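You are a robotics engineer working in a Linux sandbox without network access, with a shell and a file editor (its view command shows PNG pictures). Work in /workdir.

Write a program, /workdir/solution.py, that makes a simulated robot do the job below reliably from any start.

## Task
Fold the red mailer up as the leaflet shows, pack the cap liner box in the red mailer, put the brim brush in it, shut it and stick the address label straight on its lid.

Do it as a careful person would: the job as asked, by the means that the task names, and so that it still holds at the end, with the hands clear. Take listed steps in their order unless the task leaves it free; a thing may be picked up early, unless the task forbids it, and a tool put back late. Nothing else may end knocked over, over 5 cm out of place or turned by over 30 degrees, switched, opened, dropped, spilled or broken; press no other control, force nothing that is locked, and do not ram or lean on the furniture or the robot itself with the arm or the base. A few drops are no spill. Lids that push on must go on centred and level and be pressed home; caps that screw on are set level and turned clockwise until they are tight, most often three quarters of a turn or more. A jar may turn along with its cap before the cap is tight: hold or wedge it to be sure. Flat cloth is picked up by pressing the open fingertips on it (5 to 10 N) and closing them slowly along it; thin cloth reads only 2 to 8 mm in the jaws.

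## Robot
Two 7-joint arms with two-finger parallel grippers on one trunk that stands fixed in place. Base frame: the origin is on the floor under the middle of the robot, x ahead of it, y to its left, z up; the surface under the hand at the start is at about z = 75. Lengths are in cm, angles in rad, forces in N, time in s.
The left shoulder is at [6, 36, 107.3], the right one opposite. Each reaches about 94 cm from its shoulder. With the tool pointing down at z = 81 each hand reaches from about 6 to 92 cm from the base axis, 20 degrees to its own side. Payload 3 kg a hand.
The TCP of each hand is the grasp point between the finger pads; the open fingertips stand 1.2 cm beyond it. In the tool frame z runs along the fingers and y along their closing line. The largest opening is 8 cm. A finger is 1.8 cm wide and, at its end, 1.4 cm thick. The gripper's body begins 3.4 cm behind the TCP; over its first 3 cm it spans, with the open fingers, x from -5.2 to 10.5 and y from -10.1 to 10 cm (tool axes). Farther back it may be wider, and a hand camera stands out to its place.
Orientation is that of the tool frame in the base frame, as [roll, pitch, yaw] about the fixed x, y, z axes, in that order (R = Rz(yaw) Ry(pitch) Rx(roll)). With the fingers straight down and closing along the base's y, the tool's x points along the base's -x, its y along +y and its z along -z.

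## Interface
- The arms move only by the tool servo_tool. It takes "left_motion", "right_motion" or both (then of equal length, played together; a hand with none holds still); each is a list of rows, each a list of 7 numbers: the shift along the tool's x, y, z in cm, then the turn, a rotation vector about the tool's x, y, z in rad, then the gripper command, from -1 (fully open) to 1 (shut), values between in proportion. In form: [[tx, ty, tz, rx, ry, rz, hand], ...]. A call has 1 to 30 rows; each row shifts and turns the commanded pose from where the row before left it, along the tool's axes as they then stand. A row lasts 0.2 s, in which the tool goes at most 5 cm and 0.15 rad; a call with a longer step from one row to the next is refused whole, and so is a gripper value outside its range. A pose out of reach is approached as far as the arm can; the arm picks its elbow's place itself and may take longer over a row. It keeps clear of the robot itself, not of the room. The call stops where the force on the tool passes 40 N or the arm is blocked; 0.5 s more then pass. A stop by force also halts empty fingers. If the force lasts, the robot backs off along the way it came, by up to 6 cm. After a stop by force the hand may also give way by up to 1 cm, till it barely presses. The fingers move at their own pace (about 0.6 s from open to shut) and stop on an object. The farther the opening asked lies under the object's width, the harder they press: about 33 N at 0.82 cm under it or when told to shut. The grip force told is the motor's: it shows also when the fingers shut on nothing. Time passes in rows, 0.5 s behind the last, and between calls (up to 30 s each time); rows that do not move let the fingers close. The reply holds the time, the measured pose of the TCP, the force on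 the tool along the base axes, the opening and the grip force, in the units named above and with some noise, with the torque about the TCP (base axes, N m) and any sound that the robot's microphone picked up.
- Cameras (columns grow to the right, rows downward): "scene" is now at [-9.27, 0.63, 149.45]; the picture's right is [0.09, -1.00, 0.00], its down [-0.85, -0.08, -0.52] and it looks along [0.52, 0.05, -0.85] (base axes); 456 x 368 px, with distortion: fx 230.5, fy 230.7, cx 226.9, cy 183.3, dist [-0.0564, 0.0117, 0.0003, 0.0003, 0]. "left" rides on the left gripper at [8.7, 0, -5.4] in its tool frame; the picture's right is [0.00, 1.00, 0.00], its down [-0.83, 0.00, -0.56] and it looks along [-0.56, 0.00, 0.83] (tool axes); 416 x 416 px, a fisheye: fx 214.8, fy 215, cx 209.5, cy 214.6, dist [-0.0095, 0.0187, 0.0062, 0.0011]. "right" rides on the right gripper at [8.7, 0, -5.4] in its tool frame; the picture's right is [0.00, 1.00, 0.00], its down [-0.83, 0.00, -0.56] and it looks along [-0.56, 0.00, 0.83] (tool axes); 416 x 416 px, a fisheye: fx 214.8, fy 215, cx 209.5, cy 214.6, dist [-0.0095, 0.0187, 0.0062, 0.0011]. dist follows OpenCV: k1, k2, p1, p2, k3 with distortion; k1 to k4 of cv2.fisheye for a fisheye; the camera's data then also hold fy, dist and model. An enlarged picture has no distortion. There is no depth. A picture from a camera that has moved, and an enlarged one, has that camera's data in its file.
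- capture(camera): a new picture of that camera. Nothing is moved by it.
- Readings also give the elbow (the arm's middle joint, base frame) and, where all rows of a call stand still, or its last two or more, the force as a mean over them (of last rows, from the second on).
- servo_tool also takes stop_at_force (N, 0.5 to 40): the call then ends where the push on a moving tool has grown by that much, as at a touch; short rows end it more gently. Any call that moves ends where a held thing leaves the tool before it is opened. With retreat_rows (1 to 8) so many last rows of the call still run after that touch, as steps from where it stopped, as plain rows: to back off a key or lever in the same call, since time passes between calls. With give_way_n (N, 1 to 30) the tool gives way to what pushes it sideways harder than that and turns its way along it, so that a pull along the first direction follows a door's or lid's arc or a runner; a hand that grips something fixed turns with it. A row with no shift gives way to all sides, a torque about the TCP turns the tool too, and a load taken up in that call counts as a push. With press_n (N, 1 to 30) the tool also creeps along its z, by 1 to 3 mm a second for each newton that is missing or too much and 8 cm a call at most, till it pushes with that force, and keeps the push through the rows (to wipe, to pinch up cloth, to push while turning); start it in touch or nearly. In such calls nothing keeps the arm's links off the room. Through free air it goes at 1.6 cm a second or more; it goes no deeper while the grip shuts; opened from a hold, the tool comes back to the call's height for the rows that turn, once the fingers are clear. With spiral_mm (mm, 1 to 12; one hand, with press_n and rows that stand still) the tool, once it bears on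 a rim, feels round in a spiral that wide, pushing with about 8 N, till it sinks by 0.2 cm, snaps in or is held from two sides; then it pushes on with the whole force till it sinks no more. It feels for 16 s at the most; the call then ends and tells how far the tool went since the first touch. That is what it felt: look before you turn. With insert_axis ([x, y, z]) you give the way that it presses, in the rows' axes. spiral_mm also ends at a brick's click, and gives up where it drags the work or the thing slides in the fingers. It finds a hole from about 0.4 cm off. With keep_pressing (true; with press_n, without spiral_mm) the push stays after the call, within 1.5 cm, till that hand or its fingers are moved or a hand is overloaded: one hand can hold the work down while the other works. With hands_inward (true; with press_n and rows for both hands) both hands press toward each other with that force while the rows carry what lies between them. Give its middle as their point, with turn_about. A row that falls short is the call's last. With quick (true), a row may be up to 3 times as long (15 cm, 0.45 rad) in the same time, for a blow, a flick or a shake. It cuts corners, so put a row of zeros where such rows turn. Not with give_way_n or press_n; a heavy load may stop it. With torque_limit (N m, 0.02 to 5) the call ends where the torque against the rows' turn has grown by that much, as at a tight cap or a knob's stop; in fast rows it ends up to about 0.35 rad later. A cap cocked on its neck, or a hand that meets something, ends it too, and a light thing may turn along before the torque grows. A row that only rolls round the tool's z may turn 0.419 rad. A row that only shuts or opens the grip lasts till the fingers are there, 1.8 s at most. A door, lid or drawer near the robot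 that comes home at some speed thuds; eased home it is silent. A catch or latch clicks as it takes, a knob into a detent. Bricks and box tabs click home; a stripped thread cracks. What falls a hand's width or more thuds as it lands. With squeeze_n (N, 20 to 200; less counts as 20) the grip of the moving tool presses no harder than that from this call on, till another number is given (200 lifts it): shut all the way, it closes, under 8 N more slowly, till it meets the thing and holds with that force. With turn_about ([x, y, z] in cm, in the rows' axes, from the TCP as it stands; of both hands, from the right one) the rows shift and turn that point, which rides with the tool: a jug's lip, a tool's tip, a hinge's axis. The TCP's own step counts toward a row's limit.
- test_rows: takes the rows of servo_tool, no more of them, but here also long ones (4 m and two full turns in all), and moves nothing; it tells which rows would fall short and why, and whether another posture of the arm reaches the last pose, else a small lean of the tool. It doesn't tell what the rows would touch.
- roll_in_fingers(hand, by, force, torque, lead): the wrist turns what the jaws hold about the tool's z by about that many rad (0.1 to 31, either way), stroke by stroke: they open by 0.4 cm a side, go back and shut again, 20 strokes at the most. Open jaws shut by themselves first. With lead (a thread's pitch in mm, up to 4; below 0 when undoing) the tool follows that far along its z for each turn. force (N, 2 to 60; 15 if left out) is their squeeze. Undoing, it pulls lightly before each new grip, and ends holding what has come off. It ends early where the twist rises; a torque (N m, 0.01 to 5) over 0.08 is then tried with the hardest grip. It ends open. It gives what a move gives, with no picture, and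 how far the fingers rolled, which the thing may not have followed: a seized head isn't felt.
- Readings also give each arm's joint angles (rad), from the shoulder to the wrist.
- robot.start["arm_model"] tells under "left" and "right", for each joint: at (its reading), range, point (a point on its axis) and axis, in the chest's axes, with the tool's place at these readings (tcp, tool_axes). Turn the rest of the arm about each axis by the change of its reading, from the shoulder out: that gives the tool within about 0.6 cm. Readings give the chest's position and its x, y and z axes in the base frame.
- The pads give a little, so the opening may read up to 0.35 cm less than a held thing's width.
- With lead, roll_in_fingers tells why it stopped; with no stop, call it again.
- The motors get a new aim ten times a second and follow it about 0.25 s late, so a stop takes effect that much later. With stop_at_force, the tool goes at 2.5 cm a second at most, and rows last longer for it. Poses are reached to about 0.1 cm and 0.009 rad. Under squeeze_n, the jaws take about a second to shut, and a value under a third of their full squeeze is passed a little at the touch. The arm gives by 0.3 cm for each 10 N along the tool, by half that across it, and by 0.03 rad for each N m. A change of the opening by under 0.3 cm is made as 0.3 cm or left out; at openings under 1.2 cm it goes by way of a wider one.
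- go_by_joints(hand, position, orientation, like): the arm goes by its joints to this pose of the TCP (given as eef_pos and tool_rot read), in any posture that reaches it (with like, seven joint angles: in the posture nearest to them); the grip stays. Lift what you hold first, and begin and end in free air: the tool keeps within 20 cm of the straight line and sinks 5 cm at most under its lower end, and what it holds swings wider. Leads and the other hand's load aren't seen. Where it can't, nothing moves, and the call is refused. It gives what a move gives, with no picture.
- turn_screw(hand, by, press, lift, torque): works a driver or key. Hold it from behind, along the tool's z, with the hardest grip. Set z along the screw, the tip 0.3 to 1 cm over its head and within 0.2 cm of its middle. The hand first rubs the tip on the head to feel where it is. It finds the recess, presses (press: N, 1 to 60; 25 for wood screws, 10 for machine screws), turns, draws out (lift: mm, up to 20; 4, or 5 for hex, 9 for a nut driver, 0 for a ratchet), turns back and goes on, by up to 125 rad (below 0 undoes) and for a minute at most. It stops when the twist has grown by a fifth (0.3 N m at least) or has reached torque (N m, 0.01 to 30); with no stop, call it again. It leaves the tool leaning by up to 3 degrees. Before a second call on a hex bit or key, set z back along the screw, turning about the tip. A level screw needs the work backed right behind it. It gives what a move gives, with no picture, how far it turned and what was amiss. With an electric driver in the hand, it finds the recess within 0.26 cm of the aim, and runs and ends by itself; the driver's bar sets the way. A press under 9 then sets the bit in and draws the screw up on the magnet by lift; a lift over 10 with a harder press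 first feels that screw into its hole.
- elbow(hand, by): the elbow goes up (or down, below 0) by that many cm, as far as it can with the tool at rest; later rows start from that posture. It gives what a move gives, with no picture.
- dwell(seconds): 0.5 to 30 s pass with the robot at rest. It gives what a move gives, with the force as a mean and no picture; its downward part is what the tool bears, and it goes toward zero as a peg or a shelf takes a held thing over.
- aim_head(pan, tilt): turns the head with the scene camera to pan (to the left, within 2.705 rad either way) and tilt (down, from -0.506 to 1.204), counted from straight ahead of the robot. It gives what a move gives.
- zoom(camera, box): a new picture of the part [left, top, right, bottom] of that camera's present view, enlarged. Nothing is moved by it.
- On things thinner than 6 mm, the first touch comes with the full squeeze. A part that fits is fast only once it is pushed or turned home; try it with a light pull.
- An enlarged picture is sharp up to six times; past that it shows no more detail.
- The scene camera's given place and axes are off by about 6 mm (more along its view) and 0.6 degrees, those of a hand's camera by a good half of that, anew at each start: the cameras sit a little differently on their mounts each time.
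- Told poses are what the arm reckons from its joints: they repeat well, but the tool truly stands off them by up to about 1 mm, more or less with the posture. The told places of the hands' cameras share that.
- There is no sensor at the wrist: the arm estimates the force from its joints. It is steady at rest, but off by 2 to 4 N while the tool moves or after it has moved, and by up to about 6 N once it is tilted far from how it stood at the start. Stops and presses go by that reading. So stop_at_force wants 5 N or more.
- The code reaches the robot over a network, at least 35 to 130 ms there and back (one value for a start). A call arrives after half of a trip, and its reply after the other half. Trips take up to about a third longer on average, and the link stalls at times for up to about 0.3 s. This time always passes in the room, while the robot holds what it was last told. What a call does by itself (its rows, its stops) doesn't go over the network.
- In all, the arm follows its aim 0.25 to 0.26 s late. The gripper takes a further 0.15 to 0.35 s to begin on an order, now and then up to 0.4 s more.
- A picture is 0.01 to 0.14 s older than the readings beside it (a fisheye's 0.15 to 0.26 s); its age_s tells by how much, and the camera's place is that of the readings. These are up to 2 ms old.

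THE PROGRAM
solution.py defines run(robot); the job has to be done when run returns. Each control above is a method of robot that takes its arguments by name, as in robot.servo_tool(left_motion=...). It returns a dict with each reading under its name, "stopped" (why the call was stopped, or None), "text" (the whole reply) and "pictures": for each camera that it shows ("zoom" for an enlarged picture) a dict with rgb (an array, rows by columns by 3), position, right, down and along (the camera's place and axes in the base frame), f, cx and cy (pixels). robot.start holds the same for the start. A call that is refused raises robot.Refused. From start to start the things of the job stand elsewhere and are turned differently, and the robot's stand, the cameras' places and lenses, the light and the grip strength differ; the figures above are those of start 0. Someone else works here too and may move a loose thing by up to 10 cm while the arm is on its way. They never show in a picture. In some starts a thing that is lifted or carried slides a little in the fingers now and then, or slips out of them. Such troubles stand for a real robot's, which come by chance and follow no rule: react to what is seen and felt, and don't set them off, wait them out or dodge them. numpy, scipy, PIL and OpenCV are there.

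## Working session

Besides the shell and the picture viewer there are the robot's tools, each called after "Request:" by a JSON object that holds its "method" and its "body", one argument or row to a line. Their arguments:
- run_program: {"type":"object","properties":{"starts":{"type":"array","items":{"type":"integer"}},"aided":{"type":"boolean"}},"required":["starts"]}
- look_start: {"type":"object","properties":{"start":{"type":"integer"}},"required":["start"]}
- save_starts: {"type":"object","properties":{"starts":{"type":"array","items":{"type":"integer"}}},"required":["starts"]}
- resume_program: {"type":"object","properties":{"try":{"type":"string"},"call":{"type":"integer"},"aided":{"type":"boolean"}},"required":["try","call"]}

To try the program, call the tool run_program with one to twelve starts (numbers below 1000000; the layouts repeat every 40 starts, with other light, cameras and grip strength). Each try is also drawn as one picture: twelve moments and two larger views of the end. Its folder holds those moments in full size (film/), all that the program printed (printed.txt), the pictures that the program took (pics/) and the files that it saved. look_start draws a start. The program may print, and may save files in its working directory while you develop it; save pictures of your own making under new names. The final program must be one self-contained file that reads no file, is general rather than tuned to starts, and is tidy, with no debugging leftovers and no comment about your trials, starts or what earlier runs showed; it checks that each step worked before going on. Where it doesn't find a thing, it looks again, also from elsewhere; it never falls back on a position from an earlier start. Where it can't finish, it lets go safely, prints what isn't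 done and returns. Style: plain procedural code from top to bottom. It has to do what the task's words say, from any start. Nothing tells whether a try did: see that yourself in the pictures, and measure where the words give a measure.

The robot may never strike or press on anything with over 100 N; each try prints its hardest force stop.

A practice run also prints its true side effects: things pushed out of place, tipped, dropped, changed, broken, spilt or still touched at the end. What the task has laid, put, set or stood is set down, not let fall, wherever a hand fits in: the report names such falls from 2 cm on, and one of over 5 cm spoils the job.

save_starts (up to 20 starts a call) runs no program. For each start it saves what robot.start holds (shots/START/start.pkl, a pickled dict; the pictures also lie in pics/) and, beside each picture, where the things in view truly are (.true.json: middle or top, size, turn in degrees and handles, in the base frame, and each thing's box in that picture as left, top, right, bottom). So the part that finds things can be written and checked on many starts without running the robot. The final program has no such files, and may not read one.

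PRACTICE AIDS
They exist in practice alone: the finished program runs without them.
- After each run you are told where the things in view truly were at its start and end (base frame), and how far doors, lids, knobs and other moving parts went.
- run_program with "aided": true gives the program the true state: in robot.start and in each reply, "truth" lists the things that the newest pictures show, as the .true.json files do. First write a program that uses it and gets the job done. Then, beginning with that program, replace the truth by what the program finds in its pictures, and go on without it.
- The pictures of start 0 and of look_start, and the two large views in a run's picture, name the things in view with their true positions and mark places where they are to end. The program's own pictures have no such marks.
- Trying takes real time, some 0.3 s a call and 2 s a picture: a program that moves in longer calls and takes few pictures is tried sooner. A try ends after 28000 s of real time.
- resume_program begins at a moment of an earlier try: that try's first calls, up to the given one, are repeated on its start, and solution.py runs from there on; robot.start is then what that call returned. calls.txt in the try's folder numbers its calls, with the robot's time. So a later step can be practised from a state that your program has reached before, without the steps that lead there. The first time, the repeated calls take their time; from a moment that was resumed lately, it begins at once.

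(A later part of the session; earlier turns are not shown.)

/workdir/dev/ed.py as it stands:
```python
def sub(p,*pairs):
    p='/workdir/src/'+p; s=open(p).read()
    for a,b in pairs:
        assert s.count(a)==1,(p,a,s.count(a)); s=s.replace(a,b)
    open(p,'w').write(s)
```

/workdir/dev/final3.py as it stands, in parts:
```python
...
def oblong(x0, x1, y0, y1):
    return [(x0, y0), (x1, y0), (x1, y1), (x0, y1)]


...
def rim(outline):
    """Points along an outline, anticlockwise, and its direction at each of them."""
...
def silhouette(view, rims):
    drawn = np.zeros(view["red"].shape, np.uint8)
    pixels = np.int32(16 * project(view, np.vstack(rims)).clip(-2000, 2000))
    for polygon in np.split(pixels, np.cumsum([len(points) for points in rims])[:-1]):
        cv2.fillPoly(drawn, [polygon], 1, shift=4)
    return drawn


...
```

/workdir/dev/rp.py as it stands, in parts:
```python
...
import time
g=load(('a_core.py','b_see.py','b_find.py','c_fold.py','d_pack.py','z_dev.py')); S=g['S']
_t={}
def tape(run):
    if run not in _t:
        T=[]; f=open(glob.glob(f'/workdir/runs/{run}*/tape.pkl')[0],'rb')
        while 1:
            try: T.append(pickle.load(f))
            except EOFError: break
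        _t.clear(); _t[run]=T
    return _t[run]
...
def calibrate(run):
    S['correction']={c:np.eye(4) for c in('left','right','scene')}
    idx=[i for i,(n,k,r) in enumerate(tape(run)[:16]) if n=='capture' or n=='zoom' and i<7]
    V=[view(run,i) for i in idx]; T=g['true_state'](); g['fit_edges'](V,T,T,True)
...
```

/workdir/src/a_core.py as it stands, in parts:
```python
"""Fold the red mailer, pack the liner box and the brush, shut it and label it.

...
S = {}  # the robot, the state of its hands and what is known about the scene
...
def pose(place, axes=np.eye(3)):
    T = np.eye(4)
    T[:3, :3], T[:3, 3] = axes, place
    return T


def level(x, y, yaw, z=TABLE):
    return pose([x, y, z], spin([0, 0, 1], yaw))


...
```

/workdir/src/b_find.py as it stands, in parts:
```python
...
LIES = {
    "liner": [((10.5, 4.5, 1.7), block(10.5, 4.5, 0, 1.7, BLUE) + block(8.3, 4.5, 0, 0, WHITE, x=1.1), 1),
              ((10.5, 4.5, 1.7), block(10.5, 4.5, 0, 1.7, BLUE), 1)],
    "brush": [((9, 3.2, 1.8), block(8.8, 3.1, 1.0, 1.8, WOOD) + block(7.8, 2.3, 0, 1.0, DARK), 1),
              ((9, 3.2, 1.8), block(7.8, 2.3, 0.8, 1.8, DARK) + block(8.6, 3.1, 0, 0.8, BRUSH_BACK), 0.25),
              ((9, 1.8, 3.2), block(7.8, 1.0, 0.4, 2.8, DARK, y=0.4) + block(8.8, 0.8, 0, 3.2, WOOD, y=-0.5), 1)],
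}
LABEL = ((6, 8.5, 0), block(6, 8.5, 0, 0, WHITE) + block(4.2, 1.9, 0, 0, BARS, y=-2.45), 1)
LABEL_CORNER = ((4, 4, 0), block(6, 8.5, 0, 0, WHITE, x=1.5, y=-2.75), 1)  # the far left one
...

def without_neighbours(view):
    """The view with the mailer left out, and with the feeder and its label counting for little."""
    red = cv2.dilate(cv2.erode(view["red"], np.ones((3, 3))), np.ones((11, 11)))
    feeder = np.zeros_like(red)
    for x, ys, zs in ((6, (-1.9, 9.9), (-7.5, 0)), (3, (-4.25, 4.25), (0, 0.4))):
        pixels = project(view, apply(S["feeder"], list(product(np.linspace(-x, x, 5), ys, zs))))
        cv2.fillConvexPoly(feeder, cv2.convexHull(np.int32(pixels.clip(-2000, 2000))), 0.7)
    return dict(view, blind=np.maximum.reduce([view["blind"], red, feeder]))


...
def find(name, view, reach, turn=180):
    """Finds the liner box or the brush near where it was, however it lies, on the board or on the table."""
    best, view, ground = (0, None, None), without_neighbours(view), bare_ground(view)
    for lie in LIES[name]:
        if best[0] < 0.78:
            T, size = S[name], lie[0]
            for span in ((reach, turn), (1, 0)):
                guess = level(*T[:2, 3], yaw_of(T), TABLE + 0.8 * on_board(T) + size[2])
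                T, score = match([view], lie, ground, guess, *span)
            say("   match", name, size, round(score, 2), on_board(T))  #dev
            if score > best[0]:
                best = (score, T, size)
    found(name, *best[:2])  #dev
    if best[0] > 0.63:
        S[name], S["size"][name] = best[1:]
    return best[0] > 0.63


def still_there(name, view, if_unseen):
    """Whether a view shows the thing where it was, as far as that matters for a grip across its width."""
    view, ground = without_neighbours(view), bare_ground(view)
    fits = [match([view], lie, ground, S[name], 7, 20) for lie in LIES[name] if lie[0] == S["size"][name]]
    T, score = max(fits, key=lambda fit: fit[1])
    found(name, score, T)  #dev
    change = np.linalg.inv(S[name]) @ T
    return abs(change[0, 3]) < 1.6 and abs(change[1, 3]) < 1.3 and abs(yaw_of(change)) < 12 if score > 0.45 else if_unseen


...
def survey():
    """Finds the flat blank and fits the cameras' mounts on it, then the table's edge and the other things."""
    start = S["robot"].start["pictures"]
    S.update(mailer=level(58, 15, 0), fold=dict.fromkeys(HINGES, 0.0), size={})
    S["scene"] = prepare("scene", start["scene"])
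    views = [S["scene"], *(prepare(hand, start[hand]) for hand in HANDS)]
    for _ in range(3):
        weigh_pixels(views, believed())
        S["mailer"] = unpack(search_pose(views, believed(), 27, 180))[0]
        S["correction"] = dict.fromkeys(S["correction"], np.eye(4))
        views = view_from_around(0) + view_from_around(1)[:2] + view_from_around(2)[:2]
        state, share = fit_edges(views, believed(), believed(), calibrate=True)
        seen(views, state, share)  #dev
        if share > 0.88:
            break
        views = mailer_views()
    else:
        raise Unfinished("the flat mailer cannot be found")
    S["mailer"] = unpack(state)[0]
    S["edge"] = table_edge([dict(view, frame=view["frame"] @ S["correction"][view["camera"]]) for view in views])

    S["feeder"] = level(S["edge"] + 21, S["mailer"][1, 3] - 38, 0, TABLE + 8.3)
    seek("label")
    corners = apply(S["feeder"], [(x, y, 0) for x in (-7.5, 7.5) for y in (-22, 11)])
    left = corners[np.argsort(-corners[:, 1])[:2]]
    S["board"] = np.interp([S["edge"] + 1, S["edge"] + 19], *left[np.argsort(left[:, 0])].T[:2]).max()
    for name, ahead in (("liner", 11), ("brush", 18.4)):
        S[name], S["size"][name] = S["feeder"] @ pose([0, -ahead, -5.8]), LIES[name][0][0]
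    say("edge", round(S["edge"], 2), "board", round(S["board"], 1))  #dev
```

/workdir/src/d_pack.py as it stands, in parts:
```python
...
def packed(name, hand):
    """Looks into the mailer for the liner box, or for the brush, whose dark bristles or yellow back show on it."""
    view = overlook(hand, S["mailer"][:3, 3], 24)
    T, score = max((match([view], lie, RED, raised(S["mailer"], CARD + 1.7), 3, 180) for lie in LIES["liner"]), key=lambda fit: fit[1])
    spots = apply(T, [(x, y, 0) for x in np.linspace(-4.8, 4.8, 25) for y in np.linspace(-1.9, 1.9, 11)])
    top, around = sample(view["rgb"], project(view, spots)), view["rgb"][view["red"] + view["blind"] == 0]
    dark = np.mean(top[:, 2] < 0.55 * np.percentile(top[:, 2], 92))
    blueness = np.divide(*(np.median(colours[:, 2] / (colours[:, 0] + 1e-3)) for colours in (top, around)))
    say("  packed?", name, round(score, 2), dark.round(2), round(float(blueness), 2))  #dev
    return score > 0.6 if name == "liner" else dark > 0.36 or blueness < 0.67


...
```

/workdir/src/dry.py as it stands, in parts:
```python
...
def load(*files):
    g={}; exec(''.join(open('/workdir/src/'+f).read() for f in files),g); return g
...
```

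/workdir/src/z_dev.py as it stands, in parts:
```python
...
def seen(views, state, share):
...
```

```bash
cd /workdir/dev; nproc; cat t240.py | head -20; cat > t238b.py <<'E'
from rp import *
from multiprocessing import Pool
g['say']=lambda *a:None
A=pickle.load(open('/tmp/set1.pkl','rb')); W=pickle.load(open('/tmp/wu.pkl','rb'))
def f32(o): return dict(o['v'],**{k:o['v'][k].astype(np.float32) for k in('rgb','red','blind')})
def runs_on(v,lie,gr,T):
    l=dict(v,frame=np.linalg.inv(T)@v['frame'])
    return [g['likeness']([l],lie,gr,np.array([[-d,0,0],[d,0,0]]),0,0.3).max() for d in(3,4.5,6,8)]
def neg(o):
    S['feeder']=o['feeder']; v=f32(o); c=(o['feeder']@g['pose']([0,-5.5,0]))[:3,3]+[8,-23,0]
    gr=g['bare_ground'](v); v=g['without_neighbours'](v); out=[]
    for n in('brush','liner'):
        for lie in g['LIES'][n]:
            T,s=g['match']([v],lie,gr,g['level'](c[0],c[1],0,75+lie[0][2]),14,180); out.append((s,*runs_on(v,lie,gr,T),*(T[:2,3]-c[:2])))
    return o['run'],o['i'],np.array(out)
def pos(a):
    o,B,k=a; S['feeder']=o['feeder']; v=f32(o); gr=g['bare_ground'](v); v=g['without_neighbours'](v); lie=g['LIES']['brush'][k]
    T,s=g['match']([v],lie,gr,B,1,10); return (s,*runs_on(v,lie,gr,T))
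def over(o):
    c=(o['feeder']@g['pose']([0,-5.5,0]))[:3,3]; f=o['v']['frame']; return f[2,3]>100 and f[1,3]<c[1]+6
def inside(o,n): return (np.abs(g['apply'](np.linalg.inv(o['mailer']),o['things'][n][0][:3,3])[:2])<(8,5)).all()
def vis(o):
    B,tilt,fresh=o['things']['brush']; d=B[:3,3]-o['v']['frame'][:3,3]
    return fresh and not inside(o,'brush') and tilt<10 and B[2,3]<78 and np.hypot(*d[:2])<14
if __name__=='__main__':
  np.set_printoptions(precision=2,suppress=True,linewidth=200)
  with Pool(8) as p:
    P=np.array(p.map(pos,[(o,o['things']['brush'][0],0) for o in A if vis(o)])); print('pos',len(P),P.min(0),P.max(0),np.percentile(P,90,axis=0))
    P=np.array(p.map(pos,[(o,o['B'],1) for o in W])); print('wu',len(P),P.min(0),P.max(0),np.percentile(P,90,axis=0))
    N=[o for o in A if over(o)]; print(len(N)); seen={}; N=[seen.setdefault(o['run'],o) for o in N if o['run'] not in seen]
    for r,i,o in p.map(neg,N):
        k=o[:,0].argmax(); print(r,i,o[:,0],k,o[k,1:])
E
time OMP_NUM_THREADS=1 python t238b.py
```

```text
2
from rp import *
import json
def pv(f):
    hand='left' if 'left' in f else 'right'; other='left' if hand=='right' else 'right'
    p=json.load(open(f+'.json')); p['rgb']=cv2.imread(f+'.png')[...,::-1].copy()
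    F=g['pose'](p['position'],np.column_stack([p[k] for k in('right','down','along')]))
    cam=g['pose']([8.7,0,-5.4],np.array([[0,1,0],[-.828,0,-.561],[-.561,0,.828]]).T)
    s=-g['SIGN'][other]
    S.update(at={hand:F@np.linalg.inv(cam),other:g['pose']([50,80*s,130])},width={'left':8,'right':8},elbow={other:np.array([0,60*s,140.]),hand:np.array([0,-36*s,140.])})
    return g['prepare'](hand,p)
S['correction']={c:np.eye(4) for c in('left','right','scene')}
g['say']=print; g['found']=lambda *a:None
if __name__=='__main__':
    V=[pv(f'../runs/110_start240/pics/{n}_right') for n in(810,820,824,828)]
    S['feeder']=g['level'](66,-15,-86,83.3); print(g['find_label'](V,3,20),S['feeder'][:3,3],g['yaw_of'](S['feeder']))
    for v,r in zip(V,(12,12,20,20)):
        S['brush']=g['level'](50,-13,0,75); S['size']={}
        t=time.time(); print(g['find']('brush',v,r),S['brush'][:3,3],g['yaw_of'](S['brush']),time.time()-t)
    O=[ortho(v,g['level'](50.4,-12.9,-68,77.6),8,0.04) for v in V]
    cv2.imwrite('v.png',np.hstack(O)[...,::-1])
pos 141 [ 0.61  0.26  0.07  0.01 -0.12] [0.89 0.55 0.42 0.28 0.08] [0.88 0.51 0.37 0.21 0.01]
wu 32 [ 0.78  0.43  0.14 -0.02 -0.11] [0.93 0.67 0.55 0.42 0.16] [0.93 0.52 0.36 0.21 0.03]
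233
105_start206 19 [0.3  0.75 0.5  0.57 0.34] 1 [ 0.44  0.28  0.11  0.   -2.88  5.36]
104_start204 19 [0.37 0.77 0.55 0.18 0.22] 1 [0.49 0.33 0.16 0.   3.16 6.24]
103_start204 19 [0.24 0.47 0.34 0.2  0.12] 1 [ 0.24  0.03 -0.    0.01 -4.44  4.36]
102_start211 19 [0.24 0.47 0.34 0.2  0.12] 1 [ 0.24  0.03 -0.    0.01 -4.44  4.36]
100_start211 19 [0.24 0.47 0.34 0.2  0.12] 1 [ 0.24  0.03 -0.    0.01 -4.44  4.36]
100_start208 19 [0.23 0.43 0.33 0.16 0.16] 1 [ 0.21  0.08  0.01  0.03 -0.12  9.56]
100_start206 19 [0.3  0.75 0.5  0.57 0.34] 1 [ 0.44  0.28  0.11  0.   -2.88  5.36]
100_start204 19 [0.37 0.77 0.55 0.18 0.22] 1 [0.49 0.33 0.16 0.   3.16 6.24]
098_start48 19 [0.22 0.44 0.34 0.26 0.15] 1 [ 0.21  0.11  0.02  0.    0.08 10.6 ]
097_start63 19 [0.23 0.48 0.33 0.22 0.12] 1 [ 0.22  0.06  0.01 -0.    0.6   6.  ]
094_start78 19 [0.29 0.73 0.46 0.19 0.24] 1 [0.65 0.6  0.53 0.37 1.44 4.52]
094_start77 19 [0.39 0.79 0.49 0.17 0.23] 1 [ 0.48  0.32  0.17  0.   -1.4   5.4 ]
094_start74 19 [0.29 0.56 0.32 0.26 0.14] 1 [ 0.24  0.08  0.02  0.   -1.04  7.44]
094_start71 19 [0.29 0.65 0.43 0.23 0.2 ] 1 [ 0.3   0.18  0.02 -0.    0.24  9.08]
094_start66 19 [0.26 0.7  0.54 0.24 0.29] 1 [ 0.57  0.5   0.44  0.28 -1.2   3.36]
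094_start65 19 [0.26 0.81 0.6  0.2  0.31] 1 [0.6  0.59 0.59 0.59 0.56 0.16]
094_start64 19 [0.26 0.58 0.3  0.17 0.14] 1 [ 0.31  0.12  0.01 -0.   -0.72  7.16]
094_start63 19 [0.23 0.48 0.33 0.22 0.12] 1 [ 0.22  0.06  0.01 -0.    0.6   6.  ]
094_start61 19 [0.32 0.75 0.55 0.26 0.2 ] 1 [0.51 0.39 0.22 0.02 1.12 4.28]
094_start52 19 [0.28 0.48 0.33 0.18 0.11] 1 [ 0.2   0.05  0.   -0.   -1.72  4.88]
094_start48 19 [0.22 0.44 0.34 0.26 0.15] 1 [ 0.21  0.11  0.02  0.    0.08 10.6 ]
094_start43 19 [0.39 0.76 0.55 0.17 0.24] 1 [ 0.5   0.38  0.22  0.01 -1.32  1.64]
093_start57 19 [0.31 0.59 0.34 0.2  0.15] 1 [ 0.33  0.13  0.01 -0.   -1.52  5.2 ]
090_start62 19 [0.32 0.74 0.57 0.25 0.28] 1 [ 0.56  0.48  0.38  0.18 -0.04  3.08]
090_start60 19 [0.32 0.73 0.54 0.2  0.25] 1 [ 0.56  0.49  0.38  0.17 -0.4   4.  ]
090_start59 19 [0.34 0.71 0.6  0.21 0.23] 1 [ 0.51  0.42  0.27  0.06 -2.08  3.92]
090_start57 19 [0.31 0.59 0.34 0.2  0.15] 1 [ 0.33  0.13  0.01 -0.   -1.52  5.2 ]
090_start56 19 [0.29 0.73 0.5  0.21 0.24] 1 [0.54 0.48 0.37 0.21 2.12 5.92]
090_start54 19 [0.31 0.73 0.56 0.21 0.23] 1 [0.58 0.5  0.41 0.21 0.28 1.32]
090_start52 19 [0.28 0.49 0.32 0.18 0.12] 1 [ 0.2   0.05  0.   -0.   -1.48  4.76]
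090_start49 19 [0.27 0.8  0.62 0.19 0.32] 1 [0.59 0.58 0.58 0.58 0.2  1.24]
090_start48 19 [0.23 0.46 0.33 0.25 0.18] 1 [ 0.22  0.11  0.02  0.   -0.08 10.36]
090_start44 19 [0.32 0.75 0.51 0.23 0.19] 1 [0.46 0.3  0.12 0.   2.84 6.08]
090_start43 19 [0.4  0.78 0.53 0.18 0.23] 1 [ 0.49  0.35  0.19  0.   -1.48  1.96]
090_start41 19 [0.39 0.76 0.57 0.21 0.22] 1 [ 0.54  0.41  0.24  0.   -1.44  3.36]
086_start91 19 [0.29 0.56 0.34 0.2  0.15] 1 [ 0.37  0.16  0.   -0.   -3.56  3.6 ]
086_start82 19 [0.31 0.31 0.24 0.19 0.1 ] 0 [  0.25   0.18   0.13   0.04 -14.88  14.76]
086_start75 19 [0.18 0.2  0.17 0.22 0.13] 3 [ 0.18  0.11  0.05 -0.04 12.16 14.52]
086_start72 19 [0.3  0.61 0.39 0.18 0.15] 1 [ 0.39  0.19  0.02 -0.   -1.04  4.84]
086_start70 19 [0.37 0.73 0.57 0.15 0.24] 1 [ 0.51  0.4   0.24  0.01 -1.88  3.88]
086_start69 19 [0.32 0.35 0.26 0.18 0.11] 1 [ 0.17  0.1   0.03  0.   -1.32  7.16]
086_start67 19 [0.38 0.77 0.55 0.21 0.23] 1 [0.53 0.39 0.23 0.   0.12 2.12]
086_start58 19 [0.3  0.57 0.38 0.19 0.11] 1 [ 0.3   0.08  0.01 -0.    1.36  5.2 ]
086_start55 19 [0.24 0.3  0.26 0.23 0.11] 1 [0.17 0.12 0.04 0.   0.   3.24]
086_start50 19 [0.37 0.77 0.52 0.19 0.22] 1 [ 0.53  0.39  0.24  0.03 -2.52  6.44]
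086_start47 19 [0.28 0.47 0.29 0.21 0.11] 1 [ 0.21  0.04 -0.   -0.   -2.92  3.84]
086_start40 19 [0.39 0.78 0.54 0.17 0.19] 1 [0.45 0.31 0.16 0.   0.4  3.48]
085_start93 19 [0.32 0.76 0.55 0.13 0.18] 1 [ 0.47  0.31  0.15  0.    8.84 14.24]
085_start86 19 [0.28 0.77 0.52 0.52 0.33] 1 [ 0.46  0.31  0.15  0.   -2.92  5.08]
085_start76 19 [0.26 0.73 0.53 0.64 0.36] 1 [0.46 0.3  0.15 0.14 2.16 6.68]
085_start73 19 [0.32 0.68 0.42 0.2  0.19] 1 [ 0.37  0.21  0.05  0.   -3.36  4.64]
085_start68 19 [0.32 0.75 0.52 0.23 0.23] 1 [0.5  0.37 0.25 0.06 0.44 6.28]
085_start51 19 [0.25 0.52 0.36 0.17 0.14] 1 [ 0.27  0.06 -0.   -0.   -3.84  4.04]
085_start42 19 [0.28 0.35 0.27 0.23 0.09] 1 [ 0.18  0.05 -0.    0.01 -3.32  3.92]
085_start101 19 [0.33 0.74 0.53 0.2  0.23] 1 [0.51 0.39 0.22 0.02 1.24 4.32]
real	5m38.650s
user	10m9.041s
sys	0m50.085s
```

```bash
cd /workdir; grep -h "packed?" runs/*/log.txt | awk 'NF==5' | sort | uniq | awk '{print $2,$3,$4,$5}' > /tmp/pk.txt; python - <<'E'
import numpy as np
R=[l.split() for l in open('/tmp/pk.txt')]
for n in('liner','brush'):
    a=np.array([r[1:] for r in R if r[0]==n],float); print(n,len(a)); print(' '.join(f'{s:.2f}/{d:.2f}/{b:.2f}' for s,d,b in a[np.argsort(a[:,1])]))
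import pickle
P=pickle.load(open('/tmp/packed.pkl','rb'))
for flag in(False,True):
    o=[]
    for r,i,b,s,top,ar in P:
        if b==flag:
            dark=np.mean(top[:,2]<.55*np.percentile(top[:,2],92)); bl=np.divide(*(np.median(c[:,2]/(c[:,0]+1e-3)) for c in(top,ar))); o.append((round(float(dark),2),round(float(bl),2)))
    print(flag,sorted(o))
E
grep -n "def silhouette" -A14 src/b_see.py; grep -n "def prepare" -A32 src/b_see.py; grep -n "def rim" -A10 src/b_see.py;  grep -n "def oblong" -A5 src/b_see.py
```

```text
liner 31
0.45/0.04/0.35 0.87/0.11/0.91 0.87/0.11/0.88 0.47/0.12/0.27 0.87/0.12/0.85 0.86/0.12/0.82 0.82/0.12/0.82 0.40/0.13/0.25 0.40/0.13/0.26 0.88/0.13/0.88 0.85/0.13/0.83 0.84/0.14/0.77 0.87/0.14/0.81 0.85/0.15/0.82 0.87/0.15/0.81 0.84/0.15/0.79 0.83/0.16/0.82 0.81/0.16/0.78 0.44/0.16/0.29 0.84/0.16/0.77 0.87/0.16/0.85 0.86/0.16/0.85 0.80/0.18/0.78 0.40/0.19/0.27 0.46/0.19/0.27 0.41/0.19/0.24 0.85/0.21/0.87 0.40/0.22/0.27 0.42/0.22/0.23 0.40/0.23/0.23 0.38/0.23/0.23
brush 30
0.89/0.00/0.89 0.89/0.01/0.88 0.89/0.03/0.85 0.89/0.04/0.85 0.89/0.04/0.87 0.87/0.10/0.92 0.77/0.11/0.51 0.87/0.11/0.91 0.87/0.12/0.89 0.86/0.13/0.83 0.87/0.14/0.81 0.65/0.17/0.49 0.79/0.32/0.74 0.79/0.34/0.74 0.72/0.56/0.45 0.70/0.63/0.63 0.71/0.65/0.58 0.74/0.68/0.63 0.72/0.68/0.62 0.69/0.69/0.52 0.70/0.69/0.62 0.72/0.69/0.58 0.51/0.70/0.41 0.70/0.71/0.52 0.71/0.71/0.52 0.75/0.72/0.60 0.72/0.72/0.59 0.68/0.73/0.70 0.68/0.73/0.56 0.73/0.74/0.61
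False [(0.02, 0.85), (0.04, 0.85), (0.04, 0.85), (0.11, 0.9), (0.12, 0.99), (0.13, 0.9), (0.13, 0.91), (0.13, 1.0), (0.14, 0.97), (0.14, 0.97), (0.15, 0.92), (0.15, 0.97), (0.15, 1.01), (0.15, 1.35), (0.16, 0.83), (0.16, 0.83), (0.16, 0.84), (0.16, 0.86), (0.16, 0.96), (0.16, 0.97), (0.16, 1.02), (0.16, 1.04), (0.16, 1.09), (0.16, 1.11), (0.18, 0.97), (0.19, 0.84), (0.19, 0.91)]
True [(0.04, 0.52), (0.16, 0.58), (0.18, 0.58), (0.54, 0.62), (0.64, 0.63), (0.65, 0.68), (0.65, 0.68), (0.66, 0.56), (0.66, 0.71), (0.67, 0.59), (0.67, 0.61), (0.67, 0.67), (0.67, 0.81), (0.68, 0.62), (0.68, 0.64), (0.69, 0.55), (0.69, 0.62), (0.7, 1.05), (0.71, 0.63), (0.71, 0.72), (0.72, 0.56), (0.72, 0.66), (0.73, 0.55), (0.74, 0.71), (0.76, 0.56)]
133:def silhouette(view, rims):
134-    drawn = np.zeros(view["red"].shape, np.uint8)
135-    pixels = np.int32(16 * project(view, np.vstack(rims)).clip(-2000, 2000))
136-    for polygon in np.split(pixels, np.cumsum([len(points) for points in rims])[:-1]):
137-        cv2.fillPoly(drawn, [polygon], 1, shift=4)
138-    return drawn
139-
140-
141-# ---------------------------------------------------------------- fitting the shape to the pictures
142-
143-def unpack(state):
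144-    """The mailer's pose and folds from a vector of x, y, yaw and the hinges' angles."""
145-    return level(*state[:3]), dict(zip(HINGES, state[3:]))
146-
147-
41:def prepare(camera, picture):
42-    """A view: a picture with its corrected camera, its red parts and the parts that the robot hides."""
43-    frame = pose(picture["position"], np.column_stack([picture[k] for k in ("right", "down", "along")]))
44-    rgb = cv2.GaussianBlur(picture["rgb"].astype(np.float32), (0, 0), 0.7)
45-    view = dict(camera=camera, frame=frame @ S["correction"][camera], rgb=rgb, fisheye=picture.get("dist") if camera in HANDS else None,
46-                focal=np.array([picture["f"], picture.get("fy", picture["f"])]), centre=np.array([picture["cx"], picture["cy"]]))
47-    r, g, b = cv2.split(cv2.GaussianBlur(rgb, (0, 0), 0.7))
48-    view["red"] = np.float32(r > 0.92 * (g + b) + 3)
49-    view["redness"] = rgb[..., 0] - 1.25 * rgb[..., 1]
50-    blind = np.zeros(rgb.shape[:2], np.float32)
51-    if camera in HANDS:
52-        rows, columns = np.indices(blind.shape)
53-        blind[(np.hypot(columns - picture["cx"], rows - picture["cy"]) > 1.08 * picture["f"])
54-              | (rows > picture["cy"] + 0.6 * picture["f"])] = 1
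55-    for hand in HANDS:
56-        centres, radii = robot_balls(hand, hand == camera)
57-        local = apply(np.linalg.inv(view["frame"]), centres)
58-        reach = local[:, 2] if camera == "scene" else np.linalg.norm(local, axis=1)
59-        for pixel, radius, distance in zip(project(view, centres)[local[:, 2] > 2], radii[local[:, 2] > 2], reach[local[:, 2] > 2]):
60-            cv2.circle(blind, tuple(map(int, pixel)), int(1.05 * picture["f"] * radius / distance), 1, -1)
61-    view["blind"] = blind
62-    return view
63-
64-
65-# ---------------------------------------------------------------- the mailer's shape
66-
67-def oblong(x0, x1, y0, y1):
68-    return [(x0, y0), (x1, y0), (x1, y1), (x0, y1)]
69-
70-
71-def blank_panels():
72-    """name: (parent, a point on its hinge, the hinge's direction, outline), all in the flat blank."""
73-    tuck = [(6.8, 20.46), (6.8, 24.3), (6.2, 25.6), (4.8, 26.1)]
92:def rim(outline):
93-    """Points along an outline, anticlockwise, and its direction at each of them."""
94-    corners = np.array(outline, float)
95-    if cv2.contourArea(np.float32(corners), True) < 0:
96-        corners = corners[::-1]
97-    points, directions = [], []
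98-    for a, b in zip(corners, np.roll(corners, -1, 0)):
99-        count = int(np.linalg.norm(b - a) / 0.6) + 1
100-        points += [(*(a + (b - a) * k / count), 0) for k in range(count)]
101-        directions += [(*unit(b - a), 0)] * count
102-    return np.array(points), np.array(directions)
67:def oblong(x0, x1, y0, y1):
68-    return [(x0, y0), (x1, y0), (x1, y1), (x0, y1)]
69-
70-
71-def blank_panels():
72-    """name: (parent, a point on its hinge, the hinge's direction, outline), all in the flat blank."""
```

```bash
cd /workdir/dev; cat > t238c.py <<'E'
from rp import *
from multiprocessing import Pool
g['say']=lambda *a:None
A=pickle.load(open('/tmp/set1.pkl','rb'))
def f32(o): return dict(o['v'],**{k:o['v'][k].astype(np.float32) for k in('rgb','red','blind')})
def inside(o,n): return (np.abs(g['apply'](np.linalg.inv(o['mailer']),o['things'][n][0][:3,3])[:2])<(8,5)).all()
def over(o):
    f=o['v']['frame']; return np.hypot(*(f[:2,3]-o['mailer'][:2,3]))<8 and inside(o,'liner')
sample,project,apply=g['sample'],g['project'],g['apply']
def test(o):
    view=f32(o); M=o['mailer']
    T,score=max((g['match']([view],lie,g['RED'],g['raised'](M,2.0),3,180) for lie in g['LIES']['liner']),key=lambda f:f[1])
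    xs,ys=np.meshgrid(np.linspace(-4.8,4.8,25),np.linspace(-1.9,1.9,11))
    top=sample(view['rgb'],project(view,apply(T,np.stack([xs,ys,0*xs],-1))))
    around=view['rgb'][view['red']+view['blind']==0]
    d=top[...,2]<.55*np.percentile(top[...,2],92)
    bl=np.median(top[...,2]/(top[...,0]+1e-3))/np.median(around[:,2]/(around[:,0]+1e-3))
    sp=apply(g['raised'](M,2.0),[(x,y,0) for x in np.linspace(-6.5,6.5,27) for y in np.linspace(-4,4,21)])
    loc=np.abs(apply(np.linalg.inv(T),sp)); sp=sp[(loc[:,0]>5.9)|(loc[:,1]>2.8)]
    other=1-sample(view['red'],project(view,sp)).mean()
    return inside(o,'brush'),o['run'],o['i'],round(float(score),2),d.mean().round(2),d[:,5:20].mean().round(2),round(float(bl),2),round(float(other),2)
if __name__=='__main__':
    N=[o for o in A if over(o)]; print(len(N))
    for run,i in(('118_start238',614),('118_start238',636),('118_start238',563)):
        calibrate(run); T=tape(run)
        while T[i][0]!='capture': i-=1
        v=view(run,i); N.append(dict(run=run,i=i,v=v,mailer=g['true_mailer'](),things={n:(g['true_thing'](n),) for n in('liner','brush')}))
    with Pool(2) as p:
        for r in sorted(p.map(test,N)): print(*r)
E
time OMP_NUM_THREADS=1 python t238c.py
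```

```text
107
False 085_start101 317 0.84 0.16 0.0 0.87 0.07
False 085_start42 410 0.86 0.16 0.0 0.84 0.0
False 085_start68 370 0.84 0.15 0.0 0.84 0.04
False 085_start73 317 0.82 0.15 0.0 0.81 0.39
False 085_start76 316 0.83 0.16 0.0 0.77 0.03
False 085_start93 315 0.86 0.17 0.0 0.85 0.08
False 086_start40 384 0.83 0.2 0.01 0.86 0.31
False 086_start47 354 0.86 0.16 0.0 0.8 0.01
False 086_start50 315 0.86 0.16 0.0 0.84 0.02
False 086_start55 316 0.84 0.16 0.0 0.84 0.07
False 086_start58 351 0.85 0.16 0.0 0.84 0.02
False 086_start67 337 0.83 0.16 0.0 0.79 0.02
False 086_start69 334 0.86 0.15 0.0 0.86 0.01
False 086_start70 352 0.81 0.17 0.0 0.8 0.22
False 086_start72 346 0.83 0.1 0.0 0.81 0.2
False 086_start75 354 0.86 0.13 0.0 0.82 0.05
False 086_start82 335 0.86 0.15 0.0 0.79 0.04
False 086_start91 488 0.87 0.12 0.0 0.86 0.0
False 090_start41 323 0.84 0.16 0.0 0.85 0.04
False 090_start44 335 0.84 0.14 0.0 0.82 0.01
False 090_start48 375 0.81 0.13 0.0 0.81 0.63
False 090_start49 335 0.87 0.11 0.0 0.79 0.0
False 090_start52 352 0.84 0.15 0.0 0.85 0.07
False 090_start54 337 0.87 0.15 0.0 0.83 0.01
False 090_start56 316 0.86 0.13 0.0 0.83 0.02
False 090_start57 334 0.86 0.15 0.0 0.83 0.02
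False 090_start59 317 0.87 0.16 0.0 0.85 0.0
False 090_start60 391 0.79 0.19 0.0 0.81 0.54
False 090_start62 352 0.84 0.16 0.0 0.85 0.03
False 093_start57 334 0.86 0.15 0.0 0.83 0.02
False 094_start43 349 0.83 0.15 0.0 0.85 0.17
False 094_start48 329 0.82 0.12 0.0 0.83 0.59
False 094_start48 374 0.89 0.02 0.0 0.88 0.0
False 094_start48 405 0.89 0.04 0.0 0.87 0.0
False 094_start48 436 0.89 0.04 0.0 0.87 0.01
False 094_start52 422 0.83 0.19 0.0 0.84 0.17
False 094_start61 317 0.84 0.16 0.0 0.81 0.04
False 094_start63 359 0.86 0.16 0.0 0.85 0.02
False 094_start64 360 0.86 0.16 0.0 0.78 0.03
False 094_start65 359 0.8 0.16 0.0 0.77 0.34
False 094_start66 318 0.85 0.13 0.0 0.78 0.06
False 094_start71 334 0.86 0.16 0.0 0.84 0.02
False 094_start74 318 0.86 0.16 0.0 0.83 0.01
False 094_start77 360 0.86 0.16 0.0 0.83 0.01
False 094_start78 371 0.87 0.14 0.0 0.89 0.0
False 097_start63 359 0.86 0.16 0.0 0.85 0.02
False 098_start48 329 0.82 0.12 0.0 0.83 0.59
False 098_start48 374 0.89 0.04 0.0 0.87 0.01
False 100_start204 336 0.88 0.13 0.0 0.88 0.01
False 100_start208 378 0.84 0.15 0.0 0.78 0.03
False 100_start211 318 0.85 0.13 0.0 0.83 0.07
False 102_start211 318 0.85 0.13 0.0 0.83 0.07
False 103_start204 318 0.85 0.13 0.0 0.83 0.07
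False 104_start204 401 0.84 0.21 0.0 0.87 0.01
False 104_start204 448 0.89 0.01 0.0 0.88 0.04
False 104_start204 490 0.89 0.01 0.0 0.89 0.03
False 118_start238 563 0.87 0.14 0.0 0.81 0.0
True 085_start101 350 0.72 0.71 0.73 0.62 0.07
True 085_start42 444 0.74 0.68 0.69 0.56 0.0
True 085_start68 423 0.69 0.65 0.75 0.59 0.03
True 085_start73 350 0.7 0.73 0.83 0.63 0.34
True 085_start76 414 0.67 0.67 0.72 0.48 0.39
True 085_start93 349 0.7 0.71 0.73 0.6 0.08
True 086_start40 417 0.69 0.65 0.75 0.62 0.01
True 086_start47 388 0.79 0.72 0.72 0.53 0.0
True 086_start50 349 0.74 0.67 0.81 0.57 0.17
True 086_start55 350 0.71 0.73 0.7 0.58 0.08
True 086_start58 384 0.72 0.7 0.72 0.61 0.01
True 086_start67 370 0.73 0.69 0.71 0.51 0.02
True 086_start69 367 0.76 0.67 0.69 0.59 0.03
True 086_start70 385 0.68 0.8 0.87 0.52 0.16
True 086_start72 379 0.66 0.73 0.82 0.53 0.36
True 086_start75 421 0.75 0.71 0.72 0.59 0.07
True 086_start82 369 0.77 0.67 0.7 0.57 0.09
True 086_start91 522 0.72 0.67 0.72 0.61 0.0
True 090_start41 358 0.7 0.67 0.67 0.56 0.04
True 090_start44 369 0.69 0.72 0.73 0.57 0.02
True 090_start48 409 0.67 0.71 0.77 0.61 0.51
True 090_start49 370 0.75 0.67 0.72 0.59 0.0
True 090_start52 386 0.71 0.69 0.73 0.58 0.16
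True 090_start54 372 0.77 0.65 0.64 0.58 0.02
True 090_start56 368 0.73 0.64 0.68 0.57 0.34
True 090_start57 368 0.72 0.76 0.78 0.53 0.21
True 090_start59 352 0.76 0.66 0.67 0.56 0.16
True 090_start60 426 0.62 0.73 0.76 0.54 0.52
True 090_start62 386 0.69 0.72 0.72 0.57 0.09
True 093_start57 368 0.72 0.76 0.78 0.53 0.21
True 094_start43 383 0.71 0.7 0.73 0.66 0.18
True 094_start48 466 0.65 0.18 0.16 0.48 0.71
True 094_start48 488 0.82 0.04 0.02 0.54 0.0
True 094_start48 492 0.65 0.16 0.13 0.48 0.76
True 094_start52 456 0.68 0.67 0.7 0.6 0.22
True 094_start63 428 0.73 0.74 0.73 0.61 0.03
True 094_start64 394 0.79 0.67 0.68 0.59 0.04
True 094_start65 394 0.74 0.66 0.73 0.52 0.22
True 094_start66 353 0.72 0.68 0.71 0.56 0.07
True 094_start71 368 0.74 0.67 0.72 0.56 0.01
True 094_start74 366 0.76 0.69 0.69 0.57 0.0
True 094_start77 407 0.79 0.65 0.7 0.58 0.02
True 094_start78 405 0.78 0.54 0.64 0.58 0.03
True 097_start63 428 0.73 0.74 0.73 0.61 0.03
True 098_start48 404 0.65 0.17 0.18 0.49 0.57
True 100_start204 370 0.74 0.69 0.72 0.63 0.01
True 100_start208 412 0.68 0.73 0.81 0.56 0.06
True 100_start211 366 0.71 0.65 0.7 0.57 0.07
True 102_start211 366 0.71 0.65 0.7 0.57 0.07
True 103_start204 366 0.71 0.65 0.7 0.57 0.07
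True 104_start204 520 0.77 0.12 0.01 0.51 0.04
True 118_start238 614 0.79 0.34 0.27 0.74 0.0
True 118_start238 636 0.79 0.32 0.25 0.74 0.0
real	0m58.987s
user	1m48.622s
sys	0m1.868s
```

```bash
cd /workdir/dev; cp -r ../src bak18; python - <<'E'
from ed import sub
sub('b_find.py',
('''LABEL = ((6, 8.5, 0), block''','''AHEAD = {"liner": 11, "brush": 18.4}  # how far in front of the feeder's label each thing is laid out on the board
LABEL = ((6, 8.5, 0), block'''),
('''def without_neighbours(view):
    """The view with the mailer left out, and with the feeder and its label counting for little."""
    red = cv2.dilate(cv2.erode(view["red"], np.ones((3, 3))), np.ones((11, 11)))
''','''def laid_out(name):
    return S["feeder"] @ pose([0, -AHEAD[name], -5.8])


def without_neighbours(name, view):
    """The view without the mailer and the other goods on the far right, and with the feeder and its label counting for little."""
    red = cv2.dilate(cv2.erode(view["red"], np.ones((3, 3))), np.ones((11, 11)))
    beyond = silhouette(view, [apply(level(*laid_out(name)[:2, 3], 0), rim(oblong(-40, 40, -50, -14))[0])])
'''),
('[view["blind"], red, feeder]','[view["blind"], red, beyond, feeder]'),
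('(0, None, None), without_neighbours(view)','(0, None, None), without_neighbours(name, view)'),
('view, ground = without_neighbours(view)','view, ground = without_neighbours(name, view)'),
('''    for name, ahead in (("liner", 11), ("brush", 18.4)):
        S[name], S["size"][name] = S["feeder"] @ pose([0, -ahead, -5.8]), LIES[name][0][0]
''','''    for name in LIES:
        S[name], S["size"][name] = laid_out(name), LIES[name][0][0]
'''))
sub('d_pack.py',
('''    dark = np.mean(top[:, 2] < 0.55 * np.percentile(top[:, 2], 92))
''','''    dark = np.mean(top[55:-55, 2] < 0.55 * np.percentile(top[:, 2], 92))  # without the ends, of which one is blue
'''),
('dark > 0.36 or','dark > 0.12 or'))
E
cd ../src; ./mk; cd ../dev; cat > t238d.py <<'E'
from rp import *
from multiprocessing import Pool
import json
g['say']=lambda *a:None
A=pickle.load(open('/tmp/set1.pkl','rb'))
def f32(o): return dict(o['v'],**{k:o['v'][k].astype(np.float32) for k in('rgb','red','blind')})
def neg(o):
    S['feeder']=o['feeder']; v0=f32(o); c=(o['feeder']@g['pose']([0,-5.5,0]))[:3,3]+[8,-23,0]
    gr=g['bare_ground'](v0); out=[]
    for n,k in(('brush',1),('liner',0)):
        v=g['without_neighbours'](n,v0); lie=g['LIES'][n][k]
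        T,s=g['match']([v],lie,gr,g['level'](c[0],c[1],0,75+lie[0][2]),14,180); out.append((s,*(T[:2,3]-o['things'][n][0][:2,3])))
    return o['run'],o['i'],np.array(out).ravel()
def over(o):
    c=(o['feeder']@g['pose']([0,-5.5,0]))[:3,3]; f=o['v']['frame']; return f[2,3]>100 and f[1,3]<c[1]+6
if __name__=='__main__':
  np.set_printoptions(precision=2,suppress=True,linewidth=200)
  with Pool(2) as p:
    N=[o for o in A if over(o)]; seen={}; N=[seen.setdefault(int(o['run'].split('t')[-1])%40,o) for o in N if int(o['run'].split('t')[-1])%40 not in seen]
    for r,i,o in p.map(neg,N):
        if max(o[0],o[3])>.4: print(r,i,o)
    print(len(N))
E
time OMP_NUM_THREADS=1 python t238d.py
```

```text
105_start206 19 [ 0.3  -8.34 -9.52  0.58 -1.04 -8.24]
090_start49 19 [  0.48  16.06  -9.96   0.21   6.84 -11.38]
085_start76 19 [ 0.33 -5.78 -9.74  0.66  0.48 -8.46]
38
real	1m31.366s
user	2m38.544s
sys	0m13.604s
```

```bash
cd /workdir/dev; cat > t238e.py <<'E'
from t238d import *
ims=[]
for o in A:
    if (o['run'],o['i']) in(('085_start76',19),('105_start206',19)):
        S['feeder']=o['feeder']; v0=f32(o); c=(o['feeder']@g['pose']([0,-5.5,0]))[:3,3]+[8,-23,0]
        gr=g['bare_ground'](v0); v=g['without_neighbours']('liner',v0); lie=g['LIES']['liner'][0]
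        T,s=g['match']([v],lie,gr,g['level'](c[0],c[1],0,75+lie[0][2]),14,180)
        im=((v['rgb']/np.percentile(v['rgb'],98)).clip(0,1)**.7*255*(1-.5*v['blind'][...,None])).astype(np.uint8); im=cv2.resize(im,None,fx=2,fy=2)
        cv2.polylines(im,[np.int32(2*g['project'](v,g['apply'](T,[(x,y,0) for x,y in g['oblong'](-5.25,5.25,-2.25,2.25)])))],True,(0,255,0),1); ims.append(im[:600]); print(s,g['yaw_of'](o['feeder']))
cv2.imwrite('t.png',np.hstack(ims)[...,::-1])
E
python t238e.py
```

```text
0.5804921 85.0
0.6571073 89.99999999999999
```

View /workdir/dev/t.png

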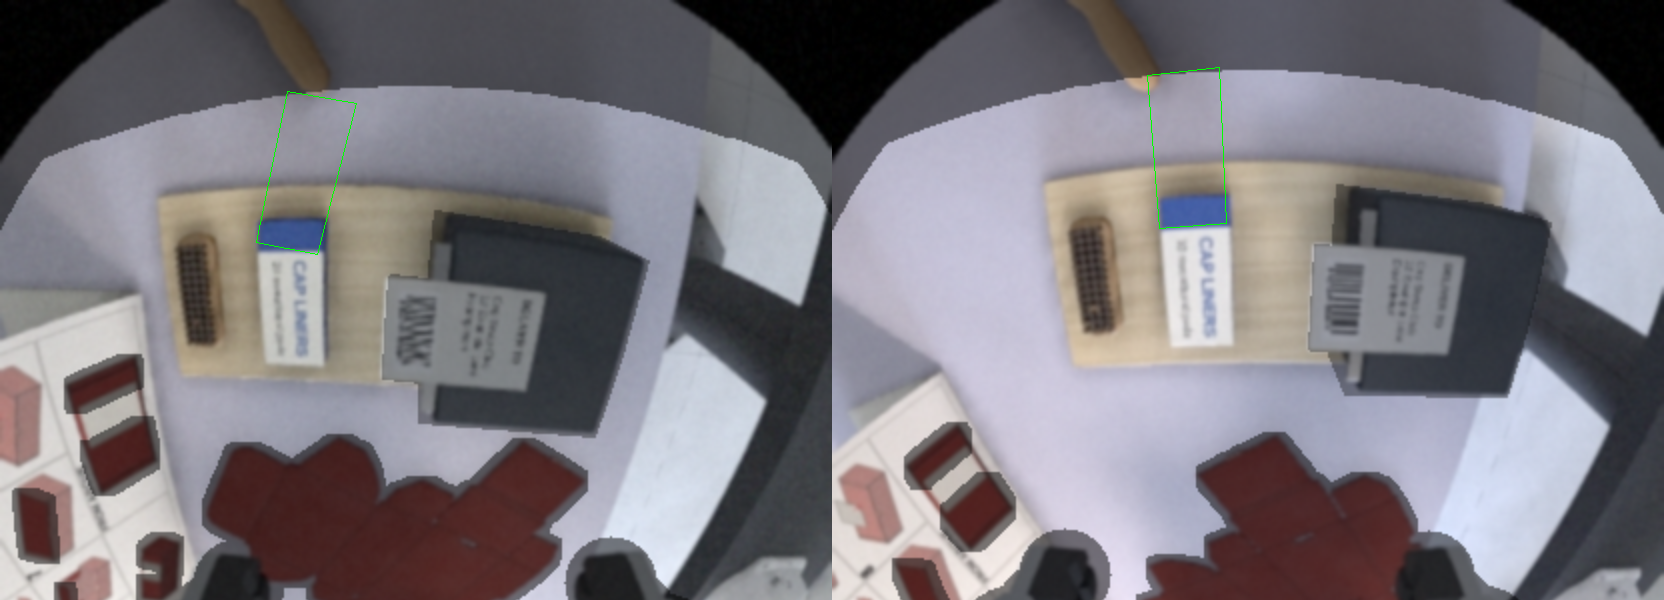

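```bash
cd /workdir/dev; cat > t238f.py <<'E'
from rp import *
from multiprocessing import Pool
import json
g['say']=lambda *a:None
def neg(s):
    st=pickle.load(open(f'../shots/{s}/start.pkl','rb')); T={}
    for f in glob.glob(f'../shots/{s}/pics/*.true.json'):
        j=json.load(open(f))
        for t in (j if isinstance(j,list) else j.get('things',j.get('truth',[]))): T[t['name']]=t
    S.update(at={},force={},width={},elbow={},wound={},clicks=0,correction={c:np.eye(4) for c in('left','right','scene')}); g['read'](st)
    v0=g['prepare']('left',st['pictures']['left']); m=T['red mailer']['centre']
    S['feeder']=g['level'](m[0]+5,m[1]-40,-90,83.3); gr=g['bare_ground'](v0); out=[]
    for n,k in(('brush',0),('brush',1),('liner',0),('liner',1)):
        v=g['without_neighbours'](n,v0); lie=g['LIES'][n][k]
        P,sc=g['match']([v],lie,gr,g['level'](m[0],m[1]+20,0,75+lie[0][2]),20,180); out.append((sc,*(P[:2,3]-m[:2])))
    return s,np.array(out),{n:np.round(np.subtract(t['centre'][:2],m[:2])).tolist() for n,t in T.items() if t['centre'][1]>m[1] and not n.startswith('red m')}
if __name__=='__main__':
  np.set_printoptions(precision=2,suppress=True,linewidth=200)
  with Pool(2) as p:
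    for s,o,T in p.map(neg,range(0,40,2)):
        k=o[:,0].argmax(); print(s,o[:,0],o[k,1:],T)
E
time OMP_NUM_THREADS=1 python t238f.py
```

```text
multiprocessing.pool.RemoteTraceback: 
"""
Traceback (most recent call last):
  File "/workdir/dev/t238f.py", line 16, in neg
    return s,np.array(out),{n:np.round(np.subtract(t['centre'][:2],m[:2])).tolist() for n,t in T.items() if t['centre'][1]>m[1] and not n.startswith('red m')}
                                                                                                            ~^^^^^^^^^^
KeyError: 'centre'
"""

The above exception was the direct cause of the following exception:

Traceback (most recent call last):
  File "/workdir/dev/t238f.py", line 20, in <module>
    for s,o,T in p.map(neg,range(0,40,2)):
                 ~~~~~^^^^^^^^^^^^^^^^^^^
KeyError: 'centre'

real	0m57.727s
user	1m31.916s
sys	0m12.632s
```

```bash
cd /workdir/dev; sed -i "s/if t\['centre'\]\[1\]>m\[1\]/if 'centre' in t and t['centre'][1]>m[1]/" t238f.py; time OMP_NUM_THREADS=1 python t238f.py
```

```text
0 [0.49 0.27 0.39 0.31] [ 4.56 35.44] {}
2 [0.59 0.33 0.44 0.22] [ 7.24 37.56] {}
4 [0.37 0.25 0.36 0.22] [11.8  31.24] {}
6 [0.52 0.3  0.34 0.22] [ 3.84 40.48] {}
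8 [0.46 0.3  0.38 0.26] [11.96 30.4 ] {}
10 [0.34 0.16 0.34 0.22] [18.88 36.36] {}
12 [0.4  0.27 0.4  0.2 ] [11.08 32.08] {}
14 [0.45 0.21 0.37 0.19] [14.92 36.44] {}
16 [0.46 0.17 0.37 0.27] [ 9.32 36.44] {}
18 [0.37 0.23 0.38 0.27] [13.16 34.32] {}
20 [0.53 0.35 0.44 0.25] [14.28 37.68] {}
22 [0.32 0.17 0.37 0.21] [15.64 37.92] {}
24 [0.44 0.26 0.42 0.3 ] [ 9.48 31.08] {}
26 [0.47 0.25 0.41 0.3 ] [10.92 36.8 ] {}
28 [0.49 0.44 0.35 0.16] [12.92 40.48] {}
30 [0.41 0.27 0.39 0.31] [ 4.72 33.64] {}
32 [0.5  0.27 0.42 0.32] [ 9.04 33.28] {}
34 [0.46 0.26 0.39 0.19] [13.8 32.4] {}
36 [0.44 0.24 0.4  0.2 ] [13.72 32.48] {}
38 [0.41 0.27 0.38 0.29] [ 6.28 36.04] {}
real	2m33.902s
user	4m9.037s
sys	0m34.458s
```

```bash
cd /workdir/dev; python - <<'E'
from ed import sub
sub('b_find.py',
('''    """The view without the mailer and the other goods on the far right, and with the feeder and its label counting for little."""''',
 '''    """The view without the mailer and the goods far to either side, and with the feeder and its label counting for little."""'''),
('''    beyond = silhouette(view, [apply(level(*laid_out(name)[:2, 3], 0), rim(oblong(-40, 40, -50, -14))[0])])
''','''    sides = ((laid_out(name), (-50, -14)), (S["mailer"], (28, 60)))
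    beyond = silhouette(view, [apply(level(*T[:2, 3], 0), rim(oblong(-40, 40, *ys))[0]) for T, ys in sides])
'''))
E
cd ../src; ./mk; cd ../dev; cat > t238g.py <<'E'
from t238d import *
ims=[]
def inside(o,n): return (np.abs(g['apply'](np.linalg.inv(o['mailer']),o['things'][n][0][:3,3])[:2])<(8,5)).all()
bad=0;n=0
for o in A:
    S['feeder']=o['feeder']; S['mailer']=o['mailer']; v0=f32(o)
    for name in('liner','brush'):
        B,tilt,fresh=o['things'][name]; d=B[:3,3]-v0['frame'][:3,3]
        if inside(o,name) or np.hypot(*d[:2])>14: continue
        v=g['without_neighbours'](name,v0); px=g['project'](v,g['apply'](B,[(x,y,0) for x in(-4,0,4) for y in(-1.5,0,1.5)])); n+=1
        a=g['sample'](v['blind'],px,1); b=g['sample'](v0['blind'],px,1)
        if (a>.9).mean()>(b>.9).mean()+.01: print(o['run'],o['i'],name,a.round(1))
print(n)
E
python t238g.py; cd ../src; ./mkfinal
```

```text
104_start204 452 brush [0. 0. 1. 0. 0. 0. 0. 0. 0.]
094_start48 409 brush [1.  0.4 0.  0.  0.  0.  0.  0.  0. ]
094_start48 440 brush [1. 0. 0. 0. 0. 0. 0. 0. 0.]
272
undefined set() unused {'run'}
twice set()
 1905 11416 86266 ../solution.py
```

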